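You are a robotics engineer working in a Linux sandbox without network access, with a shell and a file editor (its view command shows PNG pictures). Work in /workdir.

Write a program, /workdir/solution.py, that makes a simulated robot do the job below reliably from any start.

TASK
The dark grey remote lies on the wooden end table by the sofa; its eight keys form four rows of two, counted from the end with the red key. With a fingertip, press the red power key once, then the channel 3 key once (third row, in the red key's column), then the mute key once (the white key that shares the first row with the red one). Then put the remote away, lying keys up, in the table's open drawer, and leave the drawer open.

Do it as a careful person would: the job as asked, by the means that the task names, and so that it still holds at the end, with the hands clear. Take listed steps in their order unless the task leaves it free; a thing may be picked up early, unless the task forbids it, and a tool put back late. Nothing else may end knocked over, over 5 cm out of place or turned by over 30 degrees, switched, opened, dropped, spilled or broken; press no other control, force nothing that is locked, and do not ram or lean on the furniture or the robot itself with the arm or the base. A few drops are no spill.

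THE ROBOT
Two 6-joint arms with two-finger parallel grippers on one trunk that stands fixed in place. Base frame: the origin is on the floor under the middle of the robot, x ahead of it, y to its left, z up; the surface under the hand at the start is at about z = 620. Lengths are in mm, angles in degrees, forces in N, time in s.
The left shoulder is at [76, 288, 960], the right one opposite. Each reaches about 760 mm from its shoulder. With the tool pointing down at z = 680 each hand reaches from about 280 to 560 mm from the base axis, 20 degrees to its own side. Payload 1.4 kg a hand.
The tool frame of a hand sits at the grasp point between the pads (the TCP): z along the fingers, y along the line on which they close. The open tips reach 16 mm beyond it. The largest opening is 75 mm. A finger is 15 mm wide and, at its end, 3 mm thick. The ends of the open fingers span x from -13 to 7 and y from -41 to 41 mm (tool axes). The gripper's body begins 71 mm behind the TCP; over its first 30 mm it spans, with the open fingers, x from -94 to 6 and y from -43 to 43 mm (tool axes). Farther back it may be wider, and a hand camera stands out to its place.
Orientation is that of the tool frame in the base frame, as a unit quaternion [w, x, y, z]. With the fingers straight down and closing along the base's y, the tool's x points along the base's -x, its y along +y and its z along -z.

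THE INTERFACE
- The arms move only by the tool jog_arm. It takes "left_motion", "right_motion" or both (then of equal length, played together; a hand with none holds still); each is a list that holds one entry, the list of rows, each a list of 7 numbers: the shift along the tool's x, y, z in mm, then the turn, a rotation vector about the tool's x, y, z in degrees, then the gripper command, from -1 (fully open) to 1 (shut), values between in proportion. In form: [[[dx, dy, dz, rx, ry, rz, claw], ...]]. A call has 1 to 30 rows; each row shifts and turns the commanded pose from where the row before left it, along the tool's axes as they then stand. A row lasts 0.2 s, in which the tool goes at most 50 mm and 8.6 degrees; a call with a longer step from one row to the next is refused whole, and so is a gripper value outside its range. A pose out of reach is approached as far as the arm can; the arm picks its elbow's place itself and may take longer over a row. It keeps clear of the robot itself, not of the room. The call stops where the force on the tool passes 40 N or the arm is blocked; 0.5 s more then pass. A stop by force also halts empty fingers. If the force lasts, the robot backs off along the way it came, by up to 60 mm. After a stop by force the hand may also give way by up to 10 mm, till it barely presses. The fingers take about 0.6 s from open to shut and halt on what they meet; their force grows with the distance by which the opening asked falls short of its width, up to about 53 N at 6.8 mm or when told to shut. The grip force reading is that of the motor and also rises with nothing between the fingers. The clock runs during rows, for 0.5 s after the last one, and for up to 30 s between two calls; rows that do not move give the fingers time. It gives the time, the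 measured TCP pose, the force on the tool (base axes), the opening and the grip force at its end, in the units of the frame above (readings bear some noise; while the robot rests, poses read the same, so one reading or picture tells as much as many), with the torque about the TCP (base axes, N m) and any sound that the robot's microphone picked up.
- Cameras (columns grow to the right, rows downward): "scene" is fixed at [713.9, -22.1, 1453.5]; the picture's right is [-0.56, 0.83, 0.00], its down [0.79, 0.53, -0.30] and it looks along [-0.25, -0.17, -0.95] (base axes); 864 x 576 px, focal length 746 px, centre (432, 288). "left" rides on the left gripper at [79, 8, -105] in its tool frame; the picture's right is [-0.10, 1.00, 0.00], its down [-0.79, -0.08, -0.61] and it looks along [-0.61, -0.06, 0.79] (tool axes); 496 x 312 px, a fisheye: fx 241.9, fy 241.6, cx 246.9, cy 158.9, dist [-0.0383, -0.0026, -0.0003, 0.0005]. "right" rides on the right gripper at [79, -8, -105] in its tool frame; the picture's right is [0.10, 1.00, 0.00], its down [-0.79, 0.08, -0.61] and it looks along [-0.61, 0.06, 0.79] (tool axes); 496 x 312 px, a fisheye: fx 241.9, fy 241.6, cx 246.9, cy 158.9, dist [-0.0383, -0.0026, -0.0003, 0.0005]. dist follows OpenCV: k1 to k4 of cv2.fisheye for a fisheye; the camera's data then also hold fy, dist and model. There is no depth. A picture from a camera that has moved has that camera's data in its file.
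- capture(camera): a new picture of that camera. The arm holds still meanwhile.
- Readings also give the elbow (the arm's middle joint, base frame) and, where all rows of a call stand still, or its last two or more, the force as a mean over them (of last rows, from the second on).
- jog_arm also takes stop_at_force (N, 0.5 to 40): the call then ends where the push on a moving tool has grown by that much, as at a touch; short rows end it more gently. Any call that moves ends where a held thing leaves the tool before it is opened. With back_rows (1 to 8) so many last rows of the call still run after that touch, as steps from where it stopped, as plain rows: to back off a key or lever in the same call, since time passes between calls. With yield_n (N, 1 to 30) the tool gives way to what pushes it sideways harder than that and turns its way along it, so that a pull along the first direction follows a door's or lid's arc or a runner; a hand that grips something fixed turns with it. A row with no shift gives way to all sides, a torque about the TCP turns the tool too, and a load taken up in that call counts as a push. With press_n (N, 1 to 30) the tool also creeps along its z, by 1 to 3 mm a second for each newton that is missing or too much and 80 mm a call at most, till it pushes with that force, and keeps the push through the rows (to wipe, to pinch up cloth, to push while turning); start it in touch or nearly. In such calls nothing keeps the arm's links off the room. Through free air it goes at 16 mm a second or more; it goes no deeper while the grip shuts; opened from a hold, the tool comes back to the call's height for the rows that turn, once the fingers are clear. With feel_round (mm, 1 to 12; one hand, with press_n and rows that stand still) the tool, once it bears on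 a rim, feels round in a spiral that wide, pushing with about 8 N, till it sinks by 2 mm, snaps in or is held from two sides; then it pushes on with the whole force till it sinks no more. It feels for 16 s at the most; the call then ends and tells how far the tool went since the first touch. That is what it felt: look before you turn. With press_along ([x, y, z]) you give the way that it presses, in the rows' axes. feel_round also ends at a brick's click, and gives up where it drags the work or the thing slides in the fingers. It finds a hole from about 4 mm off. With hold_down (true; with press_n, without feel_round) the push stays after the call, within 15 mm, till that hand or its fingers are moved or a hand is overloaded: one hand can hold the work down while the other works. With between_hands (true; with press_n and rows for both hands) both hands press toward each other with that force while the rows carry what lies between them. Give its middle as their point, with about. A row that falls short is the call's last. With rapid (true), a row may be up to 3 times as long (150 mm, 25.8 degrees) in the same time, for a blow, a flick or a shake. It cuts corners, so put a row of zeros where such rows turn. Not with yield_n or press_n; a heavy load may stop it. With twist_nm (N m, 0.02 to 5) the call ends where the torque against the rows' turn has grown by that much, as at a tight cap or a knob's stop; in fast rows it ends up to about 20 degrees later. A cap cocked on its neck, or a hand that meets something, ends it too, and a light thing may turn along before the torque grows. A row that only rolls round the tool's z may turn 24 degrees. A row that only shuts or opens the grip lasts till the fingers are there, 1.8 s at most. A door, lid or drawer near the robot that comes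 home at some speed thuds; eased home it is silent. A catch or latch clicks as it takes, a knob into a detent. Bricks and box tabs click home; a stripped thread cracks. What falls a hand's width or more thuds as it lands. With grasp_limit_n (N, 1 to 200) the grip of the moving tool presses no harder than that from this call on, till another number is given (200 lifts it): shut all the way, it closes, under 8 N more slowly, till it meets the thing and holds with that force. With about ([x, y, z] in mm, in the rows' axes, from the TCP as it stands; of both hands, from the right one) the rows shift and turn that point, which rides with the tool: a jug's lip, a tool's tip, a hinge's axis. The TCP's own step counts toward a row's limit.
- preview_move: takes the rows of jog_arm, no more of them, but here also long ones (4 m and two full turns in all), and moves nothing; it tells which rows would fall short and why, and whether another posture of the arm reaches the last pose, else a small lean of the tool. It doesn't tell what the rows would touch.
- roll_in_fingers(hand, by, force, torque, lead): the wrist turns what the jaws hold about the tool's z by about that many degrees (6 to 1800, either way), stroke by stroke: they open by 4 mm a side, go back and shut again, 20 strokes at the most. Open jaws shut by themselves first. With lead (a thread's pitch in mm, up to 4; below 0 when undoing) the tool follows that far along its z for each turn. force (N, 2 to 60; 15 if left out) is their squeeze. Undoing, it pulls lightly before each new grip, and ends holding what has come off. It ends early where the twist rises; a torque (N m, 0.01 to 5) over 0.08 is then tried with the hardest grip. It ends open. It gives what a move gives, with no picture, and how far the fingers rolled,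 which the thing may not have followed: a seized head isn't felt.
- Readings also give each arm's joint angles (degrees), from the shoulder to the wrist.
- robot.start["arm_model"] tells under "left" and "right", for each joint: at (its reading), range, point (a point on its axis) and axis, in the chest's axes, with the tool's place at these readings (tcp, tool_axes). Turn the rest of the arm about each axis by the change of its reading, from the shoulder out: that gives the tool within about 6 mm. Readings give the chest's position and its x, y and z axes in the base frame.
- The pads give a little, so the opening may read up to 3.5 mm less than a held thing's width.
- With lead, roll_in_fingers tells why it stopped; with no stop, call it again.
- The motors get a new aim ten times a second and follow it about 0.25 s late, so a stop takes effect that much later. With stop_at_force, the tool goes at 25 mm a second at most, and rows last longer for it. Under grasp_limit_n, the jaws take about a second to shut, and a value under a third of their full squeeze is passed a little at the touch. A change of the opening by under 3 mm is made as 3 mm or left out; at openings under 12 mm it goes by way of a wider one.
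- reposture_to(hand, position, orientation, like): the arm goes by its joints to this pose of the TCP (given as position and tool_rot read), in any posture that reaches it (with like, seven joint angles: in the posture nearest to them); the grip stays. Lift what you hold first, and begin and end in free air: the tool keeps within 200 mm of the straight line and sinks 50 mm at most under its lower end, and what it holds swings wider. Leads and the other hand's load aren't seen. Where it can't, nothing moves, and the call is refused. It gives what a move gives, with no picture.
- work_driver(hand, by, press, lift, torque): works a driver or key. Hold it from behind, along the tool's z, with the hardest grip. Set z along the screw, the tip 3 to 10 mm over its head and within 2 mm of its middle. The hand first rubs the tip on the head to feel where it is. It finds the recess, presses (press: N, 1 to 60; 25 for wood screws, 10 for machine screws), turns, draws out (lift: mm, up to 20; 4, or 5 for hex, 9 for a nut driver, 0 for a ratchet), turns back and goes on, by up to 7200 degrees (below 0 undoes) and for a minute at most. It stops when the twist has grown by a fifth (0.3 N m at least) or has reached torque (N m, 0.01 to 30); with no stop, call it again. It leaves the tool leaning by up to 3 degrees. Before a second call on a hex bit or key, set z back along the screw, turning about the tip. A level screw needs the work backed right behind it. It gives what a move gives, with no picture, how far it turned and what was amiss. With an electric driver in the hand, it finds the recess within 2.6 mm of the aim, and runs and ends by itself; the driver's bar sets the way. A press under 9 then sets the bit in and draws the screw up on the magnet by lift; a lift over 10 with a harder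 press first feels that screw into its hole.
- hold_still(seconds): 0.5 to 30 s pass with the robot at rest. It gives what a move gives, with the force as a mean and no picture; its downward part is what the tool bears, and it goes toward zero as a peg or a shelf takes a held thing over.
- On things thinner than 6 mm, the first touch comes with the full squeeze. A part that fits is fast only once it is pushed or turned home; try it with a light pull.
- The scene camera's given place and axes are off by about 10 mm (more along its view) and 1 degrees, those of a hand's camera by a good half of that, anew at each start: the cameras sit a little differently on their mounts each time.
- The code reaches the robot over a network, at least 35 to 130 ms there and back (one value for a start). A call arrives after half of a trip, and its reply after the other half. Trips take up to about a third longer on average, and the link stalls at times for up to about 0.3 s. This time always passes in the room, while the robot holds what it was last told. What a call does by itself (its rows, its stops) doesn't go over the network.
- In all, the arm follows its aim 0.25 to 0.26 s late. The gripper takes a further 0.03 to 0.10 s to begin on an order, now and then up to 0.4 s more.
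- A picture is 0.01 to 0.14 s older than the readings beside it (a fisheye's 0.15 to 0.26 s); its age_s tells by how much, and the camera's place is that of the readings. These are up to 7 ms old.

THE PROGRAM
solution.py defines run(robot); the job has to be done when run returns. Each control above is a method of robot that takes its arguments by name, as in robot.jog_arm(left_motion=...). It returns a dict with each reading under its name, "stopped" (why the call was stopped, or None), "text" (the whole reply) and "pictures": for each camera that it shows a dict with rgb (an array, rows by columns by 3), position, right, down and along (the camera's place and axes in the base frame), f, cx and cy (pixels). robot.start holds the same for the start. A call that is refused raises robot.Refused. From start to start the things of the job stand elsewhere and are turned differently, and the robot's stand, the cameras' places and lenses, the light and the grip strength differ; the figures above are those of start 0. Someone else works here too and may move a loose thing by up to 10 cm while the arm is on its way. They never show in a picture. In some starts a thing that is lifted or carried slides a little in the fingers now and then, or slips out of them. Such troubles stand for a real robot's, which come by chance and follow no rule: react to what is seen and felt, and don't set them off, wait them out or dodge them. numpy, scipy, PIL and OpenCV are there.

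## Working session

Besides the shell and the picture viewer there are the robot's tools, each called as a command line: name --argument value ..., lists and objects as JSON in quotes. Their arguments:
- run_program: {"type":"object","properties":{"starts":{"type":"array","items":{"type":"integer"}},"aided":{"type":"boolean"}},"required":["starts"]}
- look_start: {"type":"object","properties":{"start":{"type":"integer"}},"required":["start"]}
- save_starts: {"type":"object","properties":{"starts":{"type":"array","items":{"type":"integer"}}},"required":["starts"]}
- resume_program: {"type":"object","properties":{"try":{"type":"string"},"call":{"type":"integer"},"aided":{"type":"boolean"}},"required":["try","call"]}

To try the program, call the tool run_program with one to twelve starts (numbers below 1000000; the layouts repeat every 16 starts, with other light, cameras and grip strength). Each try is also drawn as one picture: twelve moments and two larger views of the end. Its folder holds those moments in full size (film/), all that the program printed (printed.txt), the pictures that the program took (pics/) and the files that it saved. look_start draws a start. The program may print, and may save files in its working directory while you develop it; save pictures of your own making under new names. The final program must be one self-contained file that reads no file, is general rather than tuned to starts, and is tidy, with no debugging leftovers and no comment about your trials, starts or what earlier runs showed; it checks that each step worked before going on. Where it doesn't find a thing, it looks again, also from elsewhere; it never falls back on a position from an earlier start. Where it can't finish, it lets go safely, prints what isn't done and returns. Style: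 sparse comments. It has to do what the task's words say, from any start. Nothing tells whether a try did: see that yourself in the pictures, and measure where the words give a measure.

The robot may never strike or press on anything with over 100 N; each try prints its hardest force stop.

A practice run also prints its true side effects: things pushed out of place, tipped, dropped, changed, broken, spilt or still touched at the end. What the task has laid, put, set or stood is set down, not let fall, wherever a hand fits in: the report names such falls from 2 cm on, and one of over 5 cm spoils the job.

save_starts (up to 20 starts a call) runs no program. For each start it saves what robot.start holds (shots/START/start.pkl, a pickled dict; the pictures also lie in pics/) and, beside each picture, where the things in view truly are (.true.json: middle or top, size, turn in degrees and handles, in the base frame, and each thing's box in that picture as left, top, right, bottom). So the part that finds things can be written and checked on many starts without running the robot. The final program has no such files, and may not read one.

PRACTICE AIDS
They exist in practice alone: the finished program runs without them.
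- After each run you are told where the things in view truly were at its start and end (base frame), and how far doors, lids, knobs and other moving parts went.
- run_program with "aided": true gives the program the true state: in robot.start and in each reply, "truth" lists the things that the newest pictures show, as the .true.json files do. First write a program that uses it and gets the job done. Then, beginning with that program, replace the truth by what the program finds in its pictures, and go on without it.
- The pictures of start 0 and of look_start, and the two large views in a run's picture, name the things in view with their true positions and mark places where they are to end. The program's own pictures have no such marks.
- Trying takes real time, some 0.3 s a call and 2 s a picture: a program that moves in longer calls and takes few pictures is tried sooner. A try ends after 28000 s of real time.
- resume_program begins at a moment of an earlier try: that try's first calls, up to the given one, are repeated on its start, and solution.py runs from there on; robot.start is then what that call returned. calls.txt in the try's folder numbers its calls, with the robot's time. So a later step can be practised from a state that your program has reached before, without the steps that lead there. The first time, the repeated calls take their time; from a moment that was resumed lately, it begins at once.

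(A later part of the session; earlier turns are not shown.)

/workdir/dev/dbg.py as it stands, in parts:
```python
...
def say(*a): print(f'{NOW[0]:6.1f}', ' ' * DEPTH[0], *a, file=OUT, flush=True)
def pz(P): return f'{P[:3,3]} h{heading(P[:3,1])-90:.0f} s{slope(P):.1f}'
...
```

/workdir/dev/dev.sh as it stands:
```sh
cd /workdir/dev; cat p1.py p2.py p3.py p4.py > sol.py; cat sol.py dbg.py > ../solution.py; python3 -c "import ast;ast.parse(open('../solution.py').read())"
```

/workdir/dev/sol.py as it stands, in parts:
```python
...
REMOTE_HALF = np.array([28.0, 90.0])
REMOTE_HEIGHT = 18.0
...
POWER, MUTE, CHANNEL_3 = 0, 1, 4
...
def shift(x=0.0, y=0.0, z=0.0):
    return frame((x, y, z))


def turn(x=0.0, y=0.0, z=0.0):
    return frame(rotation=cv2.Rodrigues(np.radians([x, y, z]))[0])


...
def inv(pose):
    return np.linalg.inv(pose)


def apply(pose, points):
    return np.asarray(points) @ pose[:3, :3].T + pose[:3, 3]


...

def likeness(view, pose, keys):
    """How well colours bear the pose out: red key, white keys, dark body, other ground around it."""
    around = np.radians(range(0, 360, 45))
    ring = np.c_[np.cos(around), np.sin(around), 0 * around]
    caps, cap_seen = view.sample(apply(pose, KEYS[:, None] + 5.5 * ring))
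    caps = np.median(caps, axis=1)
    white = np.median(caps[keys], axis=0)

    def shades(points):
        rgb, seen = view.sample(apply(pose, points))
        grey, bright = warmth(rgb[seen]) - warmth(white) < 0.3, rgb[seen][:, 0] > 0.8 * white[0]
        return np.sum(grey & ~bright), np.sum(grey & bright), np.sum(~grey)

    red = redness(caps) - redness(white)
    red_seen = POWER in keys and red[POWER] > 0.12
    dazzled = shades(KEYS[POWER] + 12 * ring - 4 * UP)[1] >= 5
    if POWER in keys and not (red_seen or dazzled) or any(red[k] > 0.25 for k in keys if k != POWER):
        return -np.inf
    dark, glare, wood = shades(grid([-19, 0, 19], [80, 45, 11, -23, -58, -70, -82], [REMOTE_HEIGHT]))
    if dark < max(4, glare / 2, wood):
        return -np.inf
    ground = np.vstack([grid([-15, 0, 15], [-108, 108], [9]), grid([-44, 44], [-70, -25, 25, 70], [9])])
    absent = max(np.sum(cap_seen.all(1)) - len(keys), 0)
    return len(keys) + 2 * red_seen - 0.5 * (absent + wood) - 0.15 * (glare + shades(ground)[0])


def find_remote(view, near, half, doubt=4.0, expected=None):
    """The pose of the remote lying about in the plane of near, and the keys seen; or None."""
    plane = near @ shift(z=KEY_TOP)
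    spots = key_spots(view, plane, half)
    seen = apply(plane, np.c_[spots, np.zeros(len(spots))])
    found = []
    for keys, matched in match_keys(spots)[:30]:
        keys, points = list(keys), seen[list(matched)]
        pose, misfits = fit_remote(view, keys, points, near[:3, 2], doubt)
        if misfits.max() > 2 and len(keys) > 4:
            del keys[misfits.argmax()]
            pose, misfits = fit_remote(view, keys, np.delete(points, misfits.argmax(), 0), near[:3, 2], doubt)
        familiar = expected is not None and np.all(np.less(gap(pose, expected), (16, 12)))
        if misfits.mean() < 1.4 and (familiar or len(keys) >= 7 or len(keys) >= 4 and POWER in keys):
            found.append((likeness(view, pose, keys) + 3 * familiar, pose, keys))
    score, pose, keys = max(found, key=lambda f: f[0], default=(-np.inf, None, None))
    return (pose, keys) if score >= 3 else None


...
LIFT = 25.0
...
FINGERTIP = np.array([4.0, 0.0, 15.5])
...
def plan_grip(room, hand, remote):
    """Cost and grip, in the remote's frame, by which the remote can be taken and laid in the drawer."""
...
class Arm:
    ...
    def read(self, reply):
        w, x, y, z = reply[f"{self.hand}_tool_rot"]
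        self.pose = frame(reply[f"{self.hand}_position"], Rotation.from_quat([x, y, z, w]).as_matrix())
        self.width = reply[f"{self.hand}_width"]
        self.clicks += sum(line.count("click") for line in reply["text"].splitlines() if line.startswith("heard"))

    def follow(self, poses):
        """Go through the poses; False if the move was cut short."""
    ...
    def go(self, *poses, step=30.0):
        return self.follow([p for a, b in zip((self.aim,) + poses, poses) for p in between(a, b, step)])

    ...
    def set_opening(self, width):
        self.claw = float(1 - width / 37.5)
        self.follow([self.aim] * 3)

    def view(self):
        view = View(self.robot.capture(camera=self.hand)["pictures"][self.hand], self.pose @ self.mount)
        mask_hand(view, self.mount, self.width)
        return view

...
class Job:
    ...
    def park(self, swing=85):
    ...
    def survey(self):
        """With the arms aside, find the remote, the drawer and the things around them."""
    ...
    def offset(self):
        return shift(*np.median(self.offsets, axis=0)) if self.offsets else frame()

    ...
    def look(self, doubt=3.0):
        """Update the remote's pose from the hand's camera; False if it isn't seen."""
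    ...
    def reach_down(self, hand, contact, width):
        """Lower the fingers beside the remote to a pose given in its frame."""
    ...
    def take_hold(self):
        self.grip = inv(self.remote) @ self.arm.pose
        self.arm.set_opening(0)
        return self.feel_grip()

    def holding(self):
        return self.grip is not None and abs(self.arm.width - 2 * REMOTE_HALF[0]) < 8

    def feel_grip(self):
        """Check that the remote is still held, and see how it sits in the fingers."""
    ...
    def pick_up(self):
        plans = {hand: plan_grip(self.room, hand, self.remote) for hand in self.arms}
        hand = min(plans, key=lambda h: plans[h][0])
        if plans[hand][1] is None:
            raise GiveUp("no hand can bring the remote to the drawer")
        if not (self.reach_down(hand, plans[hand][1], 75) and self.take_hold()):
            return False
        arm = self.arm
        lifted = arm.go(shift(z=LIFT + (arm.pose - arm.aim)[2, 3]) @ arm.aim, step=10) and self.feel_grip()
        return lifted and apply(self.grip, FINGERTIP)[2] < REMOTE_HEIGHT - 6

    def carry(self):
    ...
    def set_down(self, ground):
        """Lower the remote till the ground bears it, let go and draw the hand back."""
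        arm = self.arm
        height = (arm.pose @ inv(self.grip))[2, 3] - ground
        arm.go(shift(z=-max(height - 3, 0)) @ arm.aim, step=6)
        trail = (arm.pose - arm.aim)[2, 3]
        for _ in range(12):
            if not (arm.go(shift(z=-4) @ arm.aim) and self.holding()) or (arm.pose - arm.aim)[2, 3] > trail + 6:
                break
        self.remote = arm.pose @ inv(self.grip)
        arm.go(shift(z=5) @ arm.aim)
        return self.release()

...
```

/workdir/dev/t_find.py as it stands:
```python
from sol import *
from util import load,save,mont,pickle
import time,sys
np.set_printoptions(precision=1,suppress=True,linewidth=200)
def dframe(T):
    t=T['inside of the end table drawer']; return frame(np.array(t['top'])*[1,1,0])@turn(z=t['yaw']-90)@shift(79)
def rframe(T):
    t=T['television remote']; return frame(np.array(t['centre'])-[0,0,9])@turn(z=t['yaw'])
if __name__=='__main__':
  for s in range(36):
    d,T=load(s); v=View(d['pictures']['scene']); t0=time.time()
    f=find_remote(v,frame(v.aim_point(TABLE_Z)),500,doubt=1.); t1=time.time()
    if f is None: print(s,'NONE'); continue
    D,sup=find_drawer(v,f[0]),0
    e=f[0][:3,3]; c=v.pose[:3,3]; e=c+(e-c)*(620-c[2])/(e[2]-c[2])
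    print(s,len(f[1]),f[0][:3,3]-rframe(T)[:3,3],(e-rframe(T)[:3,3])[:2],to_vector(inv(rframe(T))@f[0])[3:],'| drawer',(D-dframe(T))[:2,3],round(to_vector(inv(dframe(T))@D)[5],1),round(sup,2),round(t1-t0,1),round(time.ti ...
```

```bash
cd /workdir/dev; cat t_log.py; python3 t_log.py 017_start136 30 31 32; cp h.jpg h1.jpg; python3 t_log.py 017_start140 17 18 19; python3 -c "
import cv2,numpy as np
a=cv2.imread('h1.jpg');b=cv2.imread('h.jpg');print(a.shape,b.shape);cv2.imwrite('h2.jpg',np.vstack([a,b]))"
```

```text
from t_find import *
import glob
def getlog(run): return pickle.load(open(glob.glob(f'/workdir/runs/{run}*/log.pkl')[:1] and sorted(glob.glob(f'/workdir/runs/{run}*/log.pkl'),key=len)[0],'rb'))
def hview(e):
    v=View(e['pic'],e['pose']@e['mount']); mask_hand(v,e['mount'],e['width']); return v
def draw(v,R,col=(0,255,0)):
    im=v.rgb.astype(np.uint8).copy()
    if R is not None:
        for p in v.project(apply(R,KEYS)): cv2.circle(im,(int(round(p[0])),int(round(p[1]))),1,col,-1)
    return im
if __name__=='__main__':
    L=getlog(sys.argv[1]); ims=[]
    for n in map(int,sys.argv[2:]):
        e=L[n-1]
        if e['cam']=='scene': ims.append(cv2.resize(np.asarray(e['pic']['rgb']),(496,312))); continue
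        v=hview(e); ims.append(draw(v,e['remote']))
        plane=e['remote']@shift(z=KEY_TOP); sp=key_spots(v,plane,120); print(n,sp.round().tolist())
        for keys,m in match_keys(sp)[:4]:
            keys=list(keys); seen=apply(plane,np.c_[sp,np.zeros(len(sp))])[list(m)]
            pose,err=fit_remote(v,keys,seen,plane[:3,2],20.); print('   ',keys,err.round(1),np.array(gap(pose,e['remote'])),likeness(v,pose,keys))
    save('h.jpg',mont(ims,min(3,len(ims))))
30 [[-13.0, -40.0], [13.0, -40.0], [13.0, -6.0], [-13.0, -6.0], [68.0, -73.0], [13.0, 29.0], [-13.0, 29.0], [-111.0, -59.0], [-13.0, 62.0], [13.0, 62.0], [80.0, -16.0], [-91.0, -102.0], [76.0, -40.0], [87.0, 19.0], [-62.0, -15.0], [-68.0, -41.0]]
    [np.int64(0), np.int64(1), np.int64(2), np.int64(3), np.int64(4), np.int64(5), np.int64(6), np.int64(7)] [0.1 0.1 0.2 0.1 0.3 0.2 0.1 0.1] [ 22.1 180. ] -inf
    [np.int64(0), np.int64(1), np.int64(2), np.int64(3), np.int64(4), np.int64(5), np.int64(6), np.int64(7)] [0.1 0.1 0.2 0.3 0.1 0.2 0.1 0.1] [0.3 0.2] 9.7
    [np.int64(0), np.int64(1), np.int64(2), np.int64(3), np.int64(4), np.int64(5)] [0.2 0.1 0.4 0.3 0.1 0.2] [ 56.6 179.9] -inf
    [np.int64(0), np.int64(1), np.int64(2), np.int64(3), np.int64(4), np.int64(5)] [0.2 0.2 0.1 0.2 0.2 0.1] [33.8  0.4] -inf
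31 [[13.0, -40.0], [-13.0, -40.0], [13.0, -6.0], [-13.0, -6.0], [-13.0, 62.0], [-13.0, 28.0], [13.0, 28.0], [13.0, 62.0], [1.0, -21.0]]
    [np.int64(0), np.int64(1), np.int64(2), np.int64(3), np.int64(4), np.int64(5), np.int64(6), np.int64(7)] [0.2 0.2 0.2 0.1 0.2 0.4 0.2 0.3] [ 22. 180.] -inf
    [np.int64(0), np.int64(1), np.int64(2), np.int64(3), np.int64(4), np.int64(5), np.int64(6), np.int64(7)] [0.2 0.2 0.4 0.2 0.1 0.2 0.1 0.2] [0.2 0.1] -inf
    [np.int64(0), np.int64(1), np.int64(2), np.int64(3), np.int64(4), np.int64(5)] [0.1 0.2 0.3 0.4 0.3 0.2] [ 56.9 179.9] -inf
    [np.int64(0), np.int64(1), np.int64(2), np.int64(3), np.int64(4), np.int64(5)] [0.3 0.1 0.1 0.2 0.2 0.2] [33.8  0.3] -inf
32 [[-13.0, 28.0], [-13.0, -40.0], [13.0, -40.0], [-13.0, 61.0], [13.0, 28.0], [13.0, 60.0], [13.0, -6.0], [-13.0, -6.0], [0.0, -21.0]]
    [np.int64(0), np.int64(1), np.int64(2), np.int64(3), np.int64(4), np.int64(5), np.int64(6), np.int64(7)] [0.  0.2 0.2 0.  0.4 0.4 0.3 0.2] [ 21.7 180. ] -inf
    [np.int64(0), np.int64(1), np.int64(2), np.int64(3), np.int64(4), np.int64(5), np.int64(6), np.int64(7)] [0.2 0.3 0.4 0.3 0.  0.2 0.2 0. ] [0.3 0.7] 10.0
    [np.int64(0), np.int64(1), np.int64(2), np.int64(3), np.int64(4), np.int64(5)] [0.4 0.2 0.  0.1 0.1 0.1] [34.1  0.4] -inf
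    [np.int64(0), np.int64(1), np.int64(2), np.int64(3), np.int64(4), np.int64(5)] [0.1 0.2 0.4 0.4 0.2 0.1] [ 56.4 179.8] -inf
17 [[-14.0, -40.0], [12.0, -40.0], [12.0, -6.0], [-14.0, -6.0], [-14.0, 28.0], [13.0, 28.0], [-14.0, 64.0], [13.0, 63.0], [-91.0, -97.0], [15.0, -88.0]]
    [np.int64(0), np.int64(1), np.int64(2), np.int64(3), np.int64(4), np.int64(5), np.int64(6), np.int64(7)] [0.2 0.1 0.2 0.1 0.2 0.2 0.1 0.5] [ 21.8 179.9] -inf
    [np.int64(0), np.int64(1), np.int64(2), np.int64(3), np.int64(4), np.int64(5), np.int64(6), np.int64(7)] [0.4 0.1 0.2 0.2 0.1 0.2 0.1 0.2] [0.6 0.4] 10.0
    [np.int64(0), np.int64(1), np.int64(2), np.int64(3), np.int64(4), np.int64(5)] [0.1 0.  0.2 0.3 0.2 0.3] [ 55.2 180. ] -inf
    [np.int64(0), np.int64(1), np.int64(2), np.int64(3), np.int64(4), np.int64(5)] [0.1 0.1 0.  0.2 0.1 0. ] [34.4  0.7] -inf
18 [[12.0, -41.0], [-14.0, -41.0], [12.0, -7.0], [47.0, 80.0], [43.0, 73.0], [-14.0, -7.0], [-15.0, 29.0], [12.0, 29.0], [-76.0, -103.0], [12.0, 63.0], [-14.0, 63.0]]
    [np.int64(0), np.int64(1), np.int64(2), np.int64(3), np.int64(4), np.int64(5), np.int64(6), np.int64(7)] [0.1 0.1 0.2 0.4 0.4 0.4 0.1 0.1] [ 21.9 179.8] -inf
    [np.int64(0), np.int64(1), np.int64(2), np.int64(3), np.int64(4), np.int64(5), np.int64(6), np.int64(7)] [0.1 0.1 0.4 0.3 0.3 0.2 0.1 0.1] [1.  0.7] -inf
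    [np.int64(0), np.int64(1), np.int64(2), np.int64(3), np.int64(4), np.int64(5)] [0.2 0.2 0.5 0.5 0.2 0.2] [ 55.8 179.7] -inf
    [np.int64(0), np.int64(1), np.int64(2), np.int64(3), np.int64(4), np.int64(5)] [0.3 0.1 0.3 0.2 0.1 0.1] [33.9  1. ] -inf
19 [[-13.0, -42.0], [13.0, -41.0], [12.0, -7.0], [-13.0, -8.0], [13.0, 27.0], [-13.0, 27.0], [-75.0, -103.0], [13.0, 63.0], [-13.0, 61.0], [15.0, -90.0], [-1.0, 46.0]]
    [np.int64(0), np.int64(1), np.int64(2), np.int64(3), np.int64(4), np.int64(5), np.int64(6), np.int64(7)] [0.1 0.2 0.5 0.4 0.4 0.2 0.1 0.1] [ 21.8 180. ] -inf
    [np.int64(0), np.int64(1), np.int64(2), np.int64(3), np.int64(4), np.int64(5), np.int64(6), np.int64(7)] [0.1 0.1 0.2 0.4 0.4 0.5 0.2 0.1] [0.7 0.9] 9.4
    [np.int64(0), np.int64(1), np.int64(2), np.int64(3), np.int64(4), np.int64(5)] [0.4 0.3 0.6 0.3 0.1 0.2] [ 57.1 179.9] -inf
    [np.int64(0), np.int64(1), np.int64(2), np.int64(3), np.int64(4), np.int64(5)] [0.2 0.3 0.3 0.5 0.1 0.1] [34.3  0.9] -inf
(312, 1488, 3) (312, 1488, 3)
```

View /workdir/dev/h2.jpg

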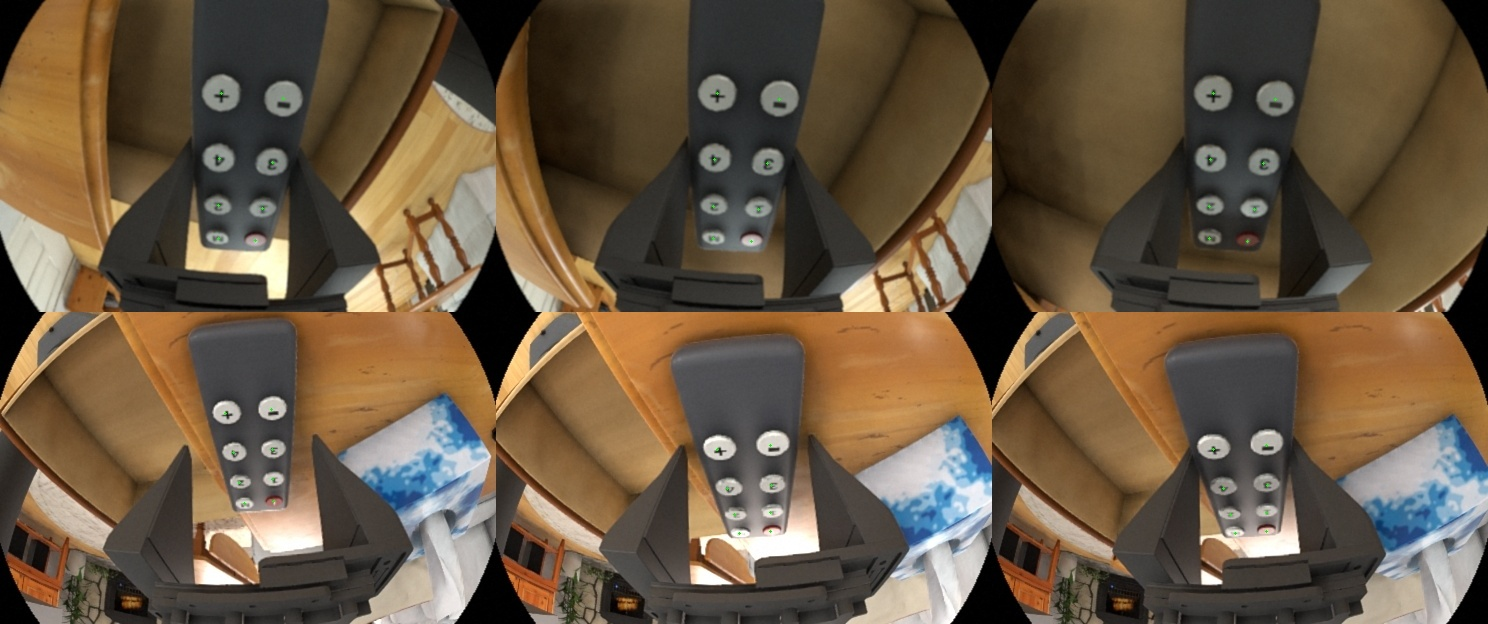

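```bash
cd /workdir/dev && python3 - <<'EOF'
p2=open('p2.py').read()
p2=p2.replace("def likeness(view, pose, keys):","def likeness(view, pose, keys, familiar):")
p2=p2.replace("if POWER in keys and not (red_seen or dazzled) or any(red[k] > 0.25 for k in keys if k != POWER):",
              "if POWER in keys and not (red_seen or dazzled or familiar) or any(red[k] > 0.25 for k in keys if k != POWER):")
p2=p2.replace("    return len(keys) + 2 * red_seen - 0.5","    return len(keys) + 2 * red_seen + 3 * familiar - 0.5")
p2=p2.replace("found.append((likeness(view, pose, keys) + 3 * familiar, pose, keys))","found.append((likeness(view, pose, keys, familiar), pose, keys))")
open('p2.py','w').write(p2)
p4=open('p4.py').read()
p4=p4.replace('''    def holding(self):
        return self.grip is not None and abs(self.arm.width - 2 * REMOTE_HALF[0]) < 8
''','''    def holding(self, depth=1):
        """Whether the fingers have the remote's width between them, and reach that far below its top."""
        return (self.grip is not None and abs(self.arm.width - 2 * REMOTE_HALF[0]) < 8
                and apply(self.grip, FINGERTIP)[2] < REMOTE_HEIGHT - depth)
''')
p4=p4.replace('''            self.grip = inv(self.remote) @ self.arm.pose
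        return True
''','''            self.grip = inv(self.remote) @ self.arm.pose
        return self.holding()
''')
p4=p4.replace('''        lifted = arm.go(shift(z=LIFT + (arm.pose - arm.aim)[2, 3]) @ arm.aim, step=10) and self.feel_grip()
        return lifted and apply(self.grip, FINGERTIP)[2] < REMOTE_HEIGHT - 6
''','''        lifted = shift(z=LIFT + (arm.pose - arm.aim)[2, 3]) @ arm.aim
        return arm.go(lifted, step=10) and self.feel_grip() and self.holding(depth=6)
''')
p4=p4.replace('''            if not (arm.go(shift(z=-4) @ arm.aim) and self.holding()) or (arm.pose - arm.aim)[2, 3] > trail + 6:
''','''            if not (self.holding() and arm.go(shift(z=-4) @ arm.aim)) or (arm.pose - arm.aim)[2, 3] > trail + 6:
''')
open('p4.py','w').write(p4)
EOF
sed -i 's/likeness(v,pose,keys))/likeness(v,pose,keys,False))/' t_log.py
sh dev.sh
cat > e6.py <<'EOF'

def run(robot):
    job = Job(robot); job.survey()
    plans = {h: plan_grip(job.room, h, job.remote) for h in job.arms}
    hand = min(plans, key=lambda h: plans[h][0]); G = plans[hand][1]
    if not job.reach_down(hand, shift(z=22) @ G, 75):
        print('no reach'); return
    arm = job.arm; out = []
    for i in range(14):
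        c = arm.clicks; job.look(); t = apply(inv(job.remote) @ arm.pose, FINGERTIP)
        if t[2] < 16.5: break
        arm.set_opening(0); arm.follow([arm.aim] * 2)
        out.append(f'z{t[2]:.1f}/y{t[1]:.0f}:w{arm.width:.0f},c{arm.clicks - c}')
        arm.set_opening(75); arm.go(shift(z=-1) @ arm.aim)
    print(f'pitch {np.degrees(np.arcsin(G[2,0])):.0f}', ' '.join(out))
    job.park()
EOF
cat sol.py e6.py > ../solution.py
```

```text
(no output)
```

run_program --starts '[4,10,15]' --aided true

```text
start 4: the program ran to its end; ended at 98 s after 73 calls; force stops 0; side effects: none; picture: runs/018_start4/film.png
truly, at the start (base frame, mm): remote power key middle [508.0, 309.0, 641.0], slid to -0.0 (shut 0.0, open 2.0); remote channel three key middle [500.0, 376.0, 641.0], slid to -0.0 (shut 0.0, open 2.0); remote mute key middle [483.0, 306.0, 641.0], slid to -0.0 (shut 0.0, open 2.0); television remote middle [488.0, 369.0, 629.0], turned -173.0 degrees; inside of the end table drawer top [385.0, 295.0, 466.0], turned -90.0 degrees; remote channel four key middle [475.0, 373.0, 641.0], slid to -0.0 (shut 0.0, open 2.0); remote channel two key middle [479.0, 339.0, 641.0], slid to -0.0 (shut 0.0, open 2.0); remote next key middle [471.0, 407.0, 641.0], slid to -0.0 (shut 0.0, open 2.0); remote channel one key middle [504.0, 343.0, 641.0], slid to -0.0 (shut 0.0, open 2.0); remote back key middle [496.0, 410.0, 641.0], slid to -0.0 (shut 0.0, open 2.0); end table drawer middle [325.0, 295.0, 501.0], slid to 310.0 (shut 0.0, open 315.0); paper tissue middle [655.0, 215.0, 736.0], turned -63.0 degrees; tissue box middle [655.0, 215.0, 655.0], turned -63.0 degrees
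truly, at the end (base frame, mm): remote power key middle [513.0, 308.0, 641.0], slid to -0.0 (shut 0.0, open 2.0); remote channel three key middle [505.0, 375.0, 641.0], slid to -0.0 (shut 0.0, open 2.0); remote mute key middle [487.0, 304.0, 641.0], slid to -0.0 (shut 0.0, open 2.0); television remote middle [493.0, 368.0, 629.0], turned -173.0 degrees; inside of the end table drawer top [385.0, 295.0, 466.0], turned -90.0 degrees
truly, parts that move: remote power key slides from 0 (shut) to 2 (open) mm: -0 at the start, -0 to -0 on the way, -0 at the end; remote channel three key slides from 0 (shut) to 2 (open) mm: -0 at the start, -0 to -0 on the way, -0 at the end; remote mute key slides from 0 (shut) to 2 (open) mm: -0 at the start, -0 to -0 on the way, -0 at the end; remote channel four key slides from 0 (shut) to 2 (open) mm: -0 at the start, -0 to 0.4 on the way, -0 at the end; remote channel two key slides from 0 (shut) to 2 (open) mm: -0 at the start, -0 to -0 on the way, -0 at the end; remote next key slides from 0 (shut) to 2 (open) mm: -0 at the start, -0 to -0 on the way, -0 at the end; remote channel one key slides from 0 (shut) to 2 (open) mm: -0 at the start, -0 to -0 on the way, -0 at the end; remote back key slides from 0 (shut) to 2 (open) mm: -0 at the start, -0 to -0 on the way, -0 at the end
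pitch -0 z23.9/y1:w40,c0 z22.8/y0:w40,c0 z22.2/y-0:w40,c0 z20.6/y-0:w40,c0 z20.7/y-1:w40,c0 z21.3/y-1:w40,c0 z21.4/y-1:w40,c0 z17.7/y-1:w55,c0 z17.2/y-1:w55,c0 z17.0/y-1:w55,c0

start 10: the program ran to its end; ended at 94 s after 66 calls; force stops 0; side effects: none; picture: runs/018_start10/film.png
truly, at the start (base frame, mm): remote power key middle [332.0, 244.0, 641.0], slid to -0.0 (shut 0.0, open 2.0); remote channel three key middle [362.0, 304.0, 641.0], slid to -0.0 (shut 0.0, open 2.0); remote mute key middle [309.0, 255.0, 641.0], slid to -0.0 (shut 0.0, open 2.0); television remote middle [348.0, 305.0, 629.0], turned 153.0 degrees; inside of the end table drawer top [505.0, 85.0, 466.0], turned 0.0 degrees; remote channel four key middle [339.0, 316.0, 641.0], slid to -0.0 (shut 0.0, open 2.0); remote next key middle [354.0, 347.0, 641.0], slid to -0.0 (shut 0.0, open 2.0); remote channel two key middle [324.0, 286.0, 641.0], slid to -0.0 (shut 0.0, open 2.0); remote back key middle [378.0, 335.0, 641.0], slid to -0.0 (shut 0.0, open 2.0); remote channel one key middle [347.0, 274.0, 641.0], slid to -0.0 (shut 0.0, open 2.0); rooted pothos cutting middle [485.0, 554.0, 727.0], turned -90.0 degrees; paper tissue middle [585.0, 355.0, 736.0], turned 27.0 degrees; cutting jar middle [485.0, 555.0, 673.0], turned -90.0 degrees; jet brooch middle [520.0, 484.0, 628.0], turned -60.0 degrees; tissue box middle [585.0, 355.0, 655.0], turned 27.0 degrees; end table drawer middle [505.0, 25.0, 501.0], slid to 310.0 (shut 0.0, open 315.0)
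truly, at the end (base frame, mm): remote power key middle [336.0, 242.0, 641.0], slid to -0.0 (shut 0.0, open 2.0); remote channel three key middle [366.0, 302.0, 641.0], slid to -0.0 (shut 0.0, open 2.0); remote mute key middle [312.0, 254.0, 641.0], slid to -0.0 (shut 0.0, open 2.0); television remote middle [352.0, 303.0, 629.0], turned 153.0 degrees; inside of the end table drawer top [505.0, 85.0, 466.0], turned 0.0 degrees
truly, parts that move: remote power key slides from 0 (shut) to 2 (open) mm: -0 at the start, -0 to -0 on the way, -0 at the end; remote channel three key slides from 0 (shut) to 2 (open) mm: -0 at the start, -0 to -0 on the way, -0 at the end; remote mute key slides from 0 (shut) to 2 (open) mm: -0 at the start, -0 to -0 on the way, -0 at the end; remote channel four key slides from 0 (shut) to 2 (open) mm: -0 at the start, -0 to -0 on the way, -0 at the end; remote next key slides from 0 (shut) to 2 (open) mm: -0 at the start, -0 to -0 on the way, -0 at the end; remote channel two key slides from 0 (shut) to 2 (open) mm: -0 at the start, -0 to -0 on the way, -0 at the end; remote back key slides from 0 (shut) to 2 (open) mm: -0 at the start, -0 to -0 on the way, -0 at the end; remote channel one key slides from 0 (shut) to 2 (open) mm: -0 at the start, -0 to -0 on the way, -0 at the end
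pitch -28 z24.2/y-19:w0,c0 z23.3/y-19:w0,c0 z22.5/y-19:w0,c0 z21.3/y-19:w0,c0 z20.4/y-19:w55,c0 z19.7/y-19:w55,c0 z18.7/y-19:w55,c0 z17.2/y-19:w55,c0 z16.8/y-19:w55,c0

start 15: the program ran to its end; ended at 87 s after 61 calls; force stops 0; side effects: none; picture: runs/018_start15/film.png
truly, at the start (base frame, mm): remote power key middle [500.0, 237.0, 641.0], slid to -0.0 (shut 0.0, open 2.0); remote channel three key middle [433.0, 246.0, 641.0], slid to -0.0 (shut 0.0, open 2.0); remote mute key middle [497.0, 212.0, 641.0], slid to -0.0 (shut 0.0, open 2.0); television remote middle [437.0, 232.0, 629.0], turned -97.0 degrees; inside of the end table drawer top [555.0, 135.0, 466.0], turned 0.0 degrees; rooted pothos cutting middle [535.0, 604.0, 727.0], turned -90.0 degrees; remote next key middle [396.0, 224.0, 641.0], slid to -0.0 (shut 0.0, open 2.0); remote back key middle [399.0, 250.0, 641.0], slid to -0.0 (shut 0.0, open 2.0); remote channel four key middle [429.0, 220.0, 641.0], slid to -0.0 (shut 0.0, open 2.0); remote channel two key middle [463.0, 216.0, 641.0], slid to -0.0 (shut 0.0, open 2.0); cutting jar middle [535.0, 605.0, 673.0], turned -90.0 degrees; remote channel one key middle [466.0, 241.0, 641.0], slid to -0.0 (shut 0.0, open 2.0); paper tissue middle [635.0, 405.0, 736.0], turned 27.0 degrees; jet brooch middle [570.0, 535.0, 628.0], turned -60.0 degrees; tissue box middle [635.0, 405.0, 655.0], turned 27.0 degrees
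truly, at the end (base frame, mm): remote power key middle [506.0, 236.0, 641.0], slid to -0.0 (shut 0.0, open 2.0); remote channel three key middle [439.0, 245.0, 641.0], slid to -0.0 (shut 0.0, open 2.0); remote mute key middle [503.0, 210.0, 641.0], slid to -0.0 (shut 0.0, open 2.0); television remote middle [443.0, 231.0, 629.0], turned -98.0 degrees; inside of the end table drawer top [555.0, 135.0, 466.0], turned 0.0 degrees
truly, parts that move: remote power key slides from 0 (shut) to 2 (open) mm: -0 at the start, -0 to -0 on the way, -0 at the end; remote channel three key slides from 0 (shut) to 2 (open) mm: -0 at the start, -0 to -0 on the way, -0 at the end; remote mute key slides from 0 (shut) to 2 (open) mm: -0 at the start, -0 to -0 on the way, -0 at the end; remote next key slides from 0 (shut) to 2 (open) mm: -0 at the start, -0 to -0 on the way, -0 at the end; remote back key slides from 0 (shut) to 2 (open) mm: -0 at the start, -0 to -0 on the way, -0 at the end; remote channel four key slides from 0 (shut) to 2 (open) mm: -0 at the start, -0 to -0 on the way, -0 at the end; remote channel two key slides from 0 (shut) to 2 (open) mm: -0 at the start, -0 to -0 on the way, -0 at the end; remote channel one key slides from 0 (shut) to 2 (open) mm: -0 at the start, -0 to -0 on the way, -0 at the end
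pitch -35 z23.4/y18:w0,c0 z23.9/y22:w0,c0 z22.3/y18:w0,c0 z21.5/y18:w0,c0 z21.1/y17:w0,c0 z20.0/y15:w0,c0 z18.7/y14:w55,c0 z17.7/y15:w55,c0
```

```bash
cd /workdir/dev && cat > e7.py <<'EOF'

_survey, _find = Job.survey, find_remote
COUNT = dict(survey=0, away=0, blind=0)
def survey(self):
    _survey(self); COUNT['survey'] += 1
    if MODE[0] == 'moved' and (COUNT['survey'] == 1 or (self.arms['left'].clicks + self.arms['right'].clicks >= 3 and not COUNT['away'])):
        COUNT['away'] = COUNT['survey'] > 1
        d = shift(-60, -55) if COUNT['survey'] == 1 else shift(-25, 30)
        self.surveyed = d @ self.surveyed @ turn(z=15); self.remote = self.offset() @ self.surveyed
        say('FAKE', pz(self.remote))
Job.survey = survey
def find_remote(view, near, half, *a, **k):
    if MODE[0] == 'blind' and view.dist is None and COUNT['blind'] < 3:
        COUNT['blind'] += 1; return None
    return _find(view, near, half, *a, **k)
MODE = ['moved']
EOF
cat sol.py dbg.py e7.py > ../solution.py
```

```text
(no output)
```

run_program --starts '[4,8]' --aided true

```text
start 4: the program ran to its end; ended at 152 s after 91 calls; force stops 0; side effects: none; picture: runs/019_start4/film.png
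truly, at the start (base frame, mm): remote power key middle [508.0, 309.0, 641.0], slid to -0.0 (shut 0.0, open 2.0); remote channel three key middle [500.0, 376.0, 641.0], slid to -0.0 (shut 0.0, open 2.0); remote mute key middle [483.0, 306.0, 641.0], slid to -0.0 (shut 0.0, open 2.0); television remote middle [488.0, 369.0, 629.0], turned -173.0 degrees; inside of the end table drawer top [385.0, 295.0, 466.0], turned -90.0 degrees; remote channel four key middle [475.0, 373.0, 641.0], slid to -0.0 (shut 0.0, open 2.0); remote channel two key middle [479.0, 339.0, 641.0], slid to -0.0 (shut 0.0, open 2.0); remote next key middle [471.0, 407.0, 641.0], slid to -0.0 (shut 0.0, open 2.0); remote channel one key middle [504.0, 343.0, 641.0], slid to -0.0 (shut 0.0, open 2.0); remote back key middle [496.0, 410.0, 641.0], slid to -0.0 (shut 0.0, open 2.0); end table drawer middle [325.0, 295.0, 501.0], slid to 310.0 (shut 0.0, open 315.0); paper tissue middle [655.0, 215.0, 736.0], turned -63.0 degrees; tissue box middle [655.0, 215.0, 655.0], turned -63.0 degrees
truly, at the end (base frame, mm): remote power key middle [339.0, 240.0, 487.0], slid to -0.0 (shut 0.0, open 2.0); remote channel three key middle [324.0, 306.0, 487.0], slid to -0.0 (shut 0.0, open 2.0); remote mute key middle [314.0, 234.0, 487.0], slid to -0.0 (shut 0.0, open 2.0); television remote middle [312.0, 297.0, 475.0], turned -167.0 degrees; inside of the end table drawer top [385.0, 295.0, 466.0], turned -90.0 degrees
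truly, parts that move: remote power key slides from 0 (shut) to 2 (open) mm: -0 at the start, -0 to 2 on the way, -0 at the end; remote channel three key slides from 0 (shut) to 2 (open) mm: -0 at the start, -0 to 2 on the way, -0 at the end; remote mute key slides from 0 (shut) to 2 (open) mm: -0 at the start, -0 to 2 on the way, -0 at the end; remote channel four key slides from 0 (shut) to 2 (open) mm: -0 at the start, -0 to -0 on the way, -0 at the end; remote channel two key slides from 0 (shut) to 2 (open) mm: -0 at the start, -0 to -0 on the way, -0 at the end; remote next key slides from 0 (shut) to 2 (open) mm: -0 at the start, -0 to -0 on the way, -0 at the end; remote channel one key slides from 0 (shut) to 2 (open) mm: -0 at the start, -0 to -0 on the way, -0 at the end; remote back key slides from 0 (shut) to 2 (open) mm: -0 at the start, -0 to -0 on the way, -0 at the end
Done: press the power key
Done: press the channel 3 key
Done: press the mute key
Done: lay the remote keys up in the drawer

start 8: the program ran to its end; ended at 184 s after 114 calls; force stops 0; side effects: none; picture: runs/019_start8/film.png
truly, at the start (base frame, mm): remote power key middle [616.0, -76.0, 641.0], slid to -0.0 (shut 0.0, open 2.0); remote channel three key middle [563.0, -118.0, 641.0], slid to -0.0 (shut 0.0, open 2.0); remote mute key middle [632.0, -96.0, 641.0], slid to -0.0 (shut 0.0, open 2.0); television remote middle [576.0, -124.0, 629.0], turned -52.0 degrees; inside of the end table drawer top [410.0, -134.0, 466.0], turned -135.0 degrees; paper tissue middle [544.0, -382.0, 736.0], turned -108.0 degrees; remote back key middle [536.0, -139.0, 641.0], slid to -0.0 (shut 0.0, open 2.0); remote next key middle [552.0, -159.0, 641.0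], slid to -0.0 (shut 0.0, open 2.0); tissue box middle [544.0, -382.0, 655.0], turned -108.0 degrees; remote channel four key middle [579.0, -138.0, 641.0], slid to -0.0 (shut 0.0, open 2.0); remote channel one key middle [590.0, -97.0, 641.0], slid to -0.0 (shut 0.0, open 2.0); remote channel two key middle [606.0, -117.0, 641.0], slid to -0.0 (shut 0.0, open 2.0); end table drawer middle [368.0, -92.0, 501.0], slid to 310.0 (shut 0.0, open 315.0)
truly, at the end (base frame, mm): remote power key middle [443.0, -34.0, 487.0], slid to -0.0 (shut 0.0, open 2.0); remote channel three key middle [393.0, -80.0, 487.0], slid to -0.0 (shut 0.0, open 2.0); remote mute key middle [461.0, -53.0, 487.0], slid to -0.0 (shut 0.0, open 2.0); television remote middle [406.0, -86.0, 475.0], turned -48.0 degrees; inside of the end table drawer top [410.0, -134.0, 466.0], turned -135.0 degrees
truly, parts that move: remote power key slides from 0 (shut) to 2 (open) mm: -0 at the start, -0 to 2 on the way, -0 at the end; remote channel three key slides from 0 (shut) to 2 (open) mm: -0 at the start, -0 to 2 on the way, -0 at the end; remote mute key slides from 0 (shut) to 2 (open) mm: -0 at the start, -0 to 2 on the way, -0 at the end; remote back key slides from 0 (shut) to 2 (open) mm: -0 at the start, -0 to -0 on the way, -0 at the end; remote next key slides from 0 (shut) to 2 (open) mm: -0 at the start, -0 to -0 on the way, -0 at the end; remote channel four key slides from 0 (shut) to 2 (open) mm: -0 at the start, -0 to -0 on the way, -0 at the end; remote channel one key slides from 0 (shut) to 2 (open) mm: -0 at the start, -0 to -0 on the way, -0 at the end; remote channel two key slides from 0 (shut) to 2 (open) mm: -0 at the start, -0 to -0 on the way, -0 at the end
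Done: press the power key
Done: press the channel 3 key
Done: press the mute key
Done: lay the remote keys up in the drawer
```

```bash
cd /workdir/dev && sed -i "s/^MODE = \['moved'\]/MODE = ['blind']/" e7.py && cat sol.py dbg.py e7.py > ../solution.py; cd ../runs; for r in 019_*; do echo == $r; grep -E "FAKE|survey  |approach |click|False|put_away True|Error" $r/out.txt | cut -c1-190; done
```

```text
== 019_start4
  10.0  < survey  [504.2 392.4 620. ] h-173 s0.0 drawer [324.2 320.4   0. ] h-180 s0.0 off [] true [488.0, 369.0, 629.0] -173.0 t0
  10.0  FAKE [444.2 337.4 620. ] h-158 s0.0
  10.0   > approach left 0
  24.2   < approach False q [  4.   43.8 103.5  22.7  -0.3  -1.5] tilt 10 off []
  24.2  < press False 
  31.8  < survey  [504.2 392.4 620. ] h-173 s0.0 drawer [324.2 320.4   0. ] h-180 s0.0 off [-17.8 -19. ] true [488.0, 369.0, 629.0] -173.0 t0
  31.8   > approach left 0
  39.5   < approach True q [ 11.4  50.1  91.3  28.7   0.3 -28.4] tilt 10 off [-17.8 -19.  -15.1 -20.3]
  46.9   jog left 10 [512.1, 309.3, 654.5] [3.1, 0.9, 8.5] 0.0  ['heard: click']
  58.5   jog left 10 [498.6, 380.4, 654.4] [-4.3, -0.8, 9.4] 0.0  ['heard: click']
  68.8   jog left 10 [483.7, 305.9, 654.1] [-0.1, 0.9, 8.2] 0.0  ['heard: click']
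  77.3  < survey  [504.2 392.4 620. ] h-173 s0.0 drawer [324.2 320.4   0. ] h-180 s0.0 off [-17.8 -19.  -15.1 -20.3 -18.1 -26. ] true [488.0, 369.0, 629.0] -173.0 t0
  77.3  FAKE [461.3 402.1 620. ] h-158 s0.0
  77.3     > approach left 75
  88.6     < approach False q [11.  52.7 92.6 34.7  0.  79.2] tilt 0 off [-17.8 -19.  -15.1 -20.3 -18.1 -26. ]
  88.6    < reach_down False 
  88.6   < pick_up False 
  88.6  < put_away False 
  98.9  < survey  [504.2 392.4 620. ] h-173 s0.0 drawer [324.2 320.4   0. ] h-180 s0.0 off [-17.8 -19.  -15.1 -20.3 -18.1 -26.  -17.2 -15.6] true [488.0, 369.0, 629.0] -173.0 t0
  98.9     > approach left 75
 110.2     < approach True q [ 10.2  55.3  87.1  37.6  -0.  -86.6] tilt 0 off [-17.8 -19.  -15.1 -20.3 -18.1 -26.  -17.2 -15.6 -16.3 -18.9]
 141.2  < put_away True 
== 019_start8
  10.1  < survey  [ 574.7 -111.7  620. ] h-52 s0.0 drawer [354.2 -65.6   0. ] h-225 s0.0 off [] true [576.0, -124.0, 629.0] -52.0 t0
  10.1  FAKE [ 514.7 -166.7  620. ] h-37 s0.0
  10.1   > approach right 0
  27.1   < approach False q [12.  52.5 88.  24.5 -1.1 55.8] tilt 15 off []
  27.1  < press False 
  35.7  < survey  [ 574.7 -111.7  620. ] h-52 s0.0 drawer [354.2 -65.6   0. ] h-225 s0.0 off [ 0.6 -3.3] true [576.0, -124.0, 629.0] -52.0 t0
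  35.7     > approach right 75
  45.4     < approach True q [ 17.6  62.2  72.6  25.4  -7.3 -19.4] tilt 21 off [ 0.6 -3.3  4.8 -4.9]
  68.8   < survey  [ 457.2 -212.   620. ] h-51 s0.0 drawer [354.2 -65.6   0. ] h-225 s0.0 off [  0.6  -3.3   4.8  -4.9   2.2 -11.5] true [456.0, -226.0, 629.0] -52.0 t0
  68.8   > approach right 0
  77.8   < approach True q [ 16.8  51.2  89.3  34.5   0.4 -40. ] tilt 5 off [  0.6  -3.3   4.8  -4.9   2.2 -11.5   4.3  -9.8]
  87.5   jog right 11 [498.7, -166.5, 655.8] [2.2, 0.3, 6.5] 0.0  ['heard: click']
  98.9   jog right 10 [444.4, -211.2, 655.3] [-1.1, -0.6, 9.2] 0.0  ['heard: click']
 108.8   jog right 11 [514.9, -187.7, 655.2] [-4.9, -1.6, 9.1] 0.0  ['heard: click']
 118.3  < survey  [ 457.2 -211.5  620. ] h-52 s0.0 drawer [354.2 -65.6   0. ] h-225 s0.0 off [  0.6  -3.3   4.8  -4.9   2.2 -11.5   4.3  -9.8   4.5 -11.2] true [456.0, -225.0, 629.0] -52.0 t
 118.3  FAKE [ 436.5 -191.3  620. ] h-37 s0.0
 118.3     > approach right 75
 127.4     < approach False q [ 19.6  54.4  89.   36.6  -0.  -33. ] tilt 0 off [  0.6  -3.3   4.8  -4.9   2.2 -11.5   4.3  -9.8   4.5 -11.2]
 127.4    < reach_down False 
 127.4   < pick_up False 
 127.4  < put_away False 
 135.7  < survey  [ 457.2 -211.5  620. ] h-52 s0.0 drawer [354.2 -65.6   0. ] h-225 s0.0 off [  0.6  -3.3   4.8  -4.9   2.2 -11.5   4.3  -9.8   4.5 -11.2   2.6  -5.9] true [456.0, -225.0, 62
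 135.7     > approach right 75
 144.3     < approach True q [ 11.3  47.9 101.5  18.1  -6.2 -25.7] tilt 14 off [  0.6  -3.3   4.8  -4.9   2.2 -11.5   4.3  -9.8   4.5 -11.2   2.6  -5.9   2.6  -9.3]
 175.3  < put_away True 
```

run_program --starts '[5,13]' --aided true

```text
start 5: the program ran to its end; ended at 141 s after 87 calls; force stops 0; side effects: none; picture: runs/020_start5/film.png
truly, at the start (base frame, mm): remote power key middle [324.0, 455.0, 641.0], slid to -0.0 (shut 0.0, open 2.0); remote channel three key middle [386.0, 483.0, 641.0], slid to -0.0 (shut 0.0, open 2.0); remote mute key middle [313.0, 479.0, 641.0], slid to -0.0 (shut 0.0, open 2.0); television remote middle [375.0, 492.0, 629.0], turned 114.0 degrees; inside of the end table drawer top [417.0, 269.0, 466.0], turned -45.0 degrees; remote channel one key middle [355.0, 469.0, 641.0], slid to -0.0 (shut 0.0, open 2.0); remote channel two key middle [344.0, 493.0, 641.0], slid to -0.0 (shut 0.0, open 2.0); remote channel four key middle [375.0, 506.0, 641.0], slid to -0.0 (shut 0.0, open 2.0); remote back key middle [417.0, 497.0, 641.0], slid to -0.0 (shut 0.0, open 2.0); remote next key middle [406.0, 520.0, 641.0], slid to -0.0 (shut 0.0, open 2.0); end table drawer middle [375.0, 226.0, 501.0], slid to 310.0 (shut 0.0, open 315.0); paper tissue middle [665.0, 403.0, 736.0], turned -18.0 degrees
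truly, at the end (base frame, mm): remote power key middle [312.0, 248.0, 487.0], slid to -0.0 (shut 0.0, open 2.0); remote channel three key middle [370.0, 212.0, 487.0], slid to -0.0 (shut 0.0, open 2.0); remote mute key middle [326.0, 270.0, 487.0], slid to -0.0 (shut 0.0, open 2.0); television remote middle [371.0, 226.0, 475.0], turned 58.0 degrees; inside of the end table drawer top [417.0, 269.0, 466.0], turned -45.0 degrees
truly, parts that move: remote power key slides from 0 (shut) to 2 (open) mm: -0 at the start, -0 to 2 on the way, -0 at the end; remote channel three key slides from 0 (shut) to 2 (open) mm: -0 at the start, -0 to 2 on the way, -0 at the end; remote mute key slides from 0 (shut) to 2 (open) mm: -0 at the start, -0 to 2 on the way, -0 at the end; remote channel one key slides from 0 (shut) to 2 (open) mm: -0 at the start, -0 to -0 on the way, -0 at the end; remote channel two key slides from 0 (shut) to 2 (open) mm: -0 at the start, -0 to -0 on the way, -0 at the end; remote channel four key slides from 0 (shut) to 2 (open) mm: -0 at the start, -0 to -0 on the way, -0 at the end; remote back key slides from 0 (shut) to 2 (open) mm: -0 at the start, -0 to -0 on the way, -0 at the end; remote next key slides from 0 (shut) to 2 (open) mm: -0 at the start, -0 to -0 on the way, -0 at the end
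Done: press the power key
Done: press the channel 3 key
Done: press the mute key
Done: lay the remote keys up in the drawer

start 13: the program ran to its end; ended at 165 s after 107 calls; force stops 0; side effects: none; picture: runs/020_start13/film.png
truly, at the start (base frame, mm): remote power key middle [688.0, -90.0, 641.0], slid to -0.0 (shut 0.0, open 2.0); remote channel three key middle [620.0, -91.0, 641.0], slid to -0.0 (shut 0.0, open 2.0); remote mute key middle [688.0, -116.0, 641.0], slid to -0.0 (shut 0.0, open 2.0); television remote middle [626.0, -104.0, 629.0], turned -89.0 degrees; inside of the end table drawer top [410.0, -134.0, 466.0], turned -135.0 degrees; paper tissue middle [544.0, -382.0, 736.0], turned -108.0 degrees; tissue box middle [544.0, -382.0, 655.0], turned -108.0 degrees; remote next key middle [586.0, -118.0, 641.0], slid to -0.0 (shut 0.0, open 2.0); remote back key middle [586.0, -92.0, 641.0], slid to -0.0 (shut 0.0, open 2.0); remote channel four key middle [620.0, -117.0, 641.0], slid to -0.0 (shut 0.0, open 2.0); end table drawer middle [368.0, -92.0, 501.0], slid to 310.0 (shut 0.0, open 315.0); remote channel two key middle [654.0, -117.0, 641.0], slid to -0.0 (shut 0.0, open 2.0); remote channel one key middle [654.0, -91.0, 641.0], slid to -0.0 (shut 0.0, open 2.0)
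truly, at the end (base frame, mm): remote power key middle [391.0, -39.0, 487.0], slid to -0.0 (shut 0.0, open 2.0); remote channel three key middle [341.0, -85.0, 487.0], slid to -0.0 (shut 0.0, open 2.0); remote mute key middle [408.0, -58.0, 487.0], slid to -0.0 (shut 0.0, open 2.0); television remote middle [354.0, -91.0, 475.0], turned -47.0 degrees; inside of the end table drawer top [410.0, -134.0, 466.0], turned -135.0 degrees
truly, parts that move: remote power key slides from 0 (shut) to 2 (open) mm: -0 at the start, -0 to 2 on the way, -0 at the end; remote channel three key slides from 0 (shut) to 2 (open) mm: -0 at the start, -0 to 2 on the way, -0 at the end; remote mute key slides from 0 (shut) to 2 (open) mm: -0 at the start, -0 to 2 on the way, -0 at the end; remote next key slides from 0 (shut) to 2 (open) mm: -0 at the start, -0 to -0 on the way, -0 at the end; remote back key slides from 0 (shut) to 2 (open) mm: -0 at the start, -0 to -0 on the way, -0 at the end; remote channel four key slides from 0 (shut) to 2 (open) mm: -0 at the start, -0 to -0 on the way, -0 at the end; end table drawer slides from 0 (shut) to 315 (open) mm: 310 at the start, 310 to 310 on the way, 310 at the end; remote channel two key slides from 0 (shut) to 2 (open) mm: -0 at the start, -0 to -0 on the way, -0 at the end
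Done: press the power key
Done: press the channel 3 key
Done: press the mute key
Done: lay the remote keys up in the drawer
```

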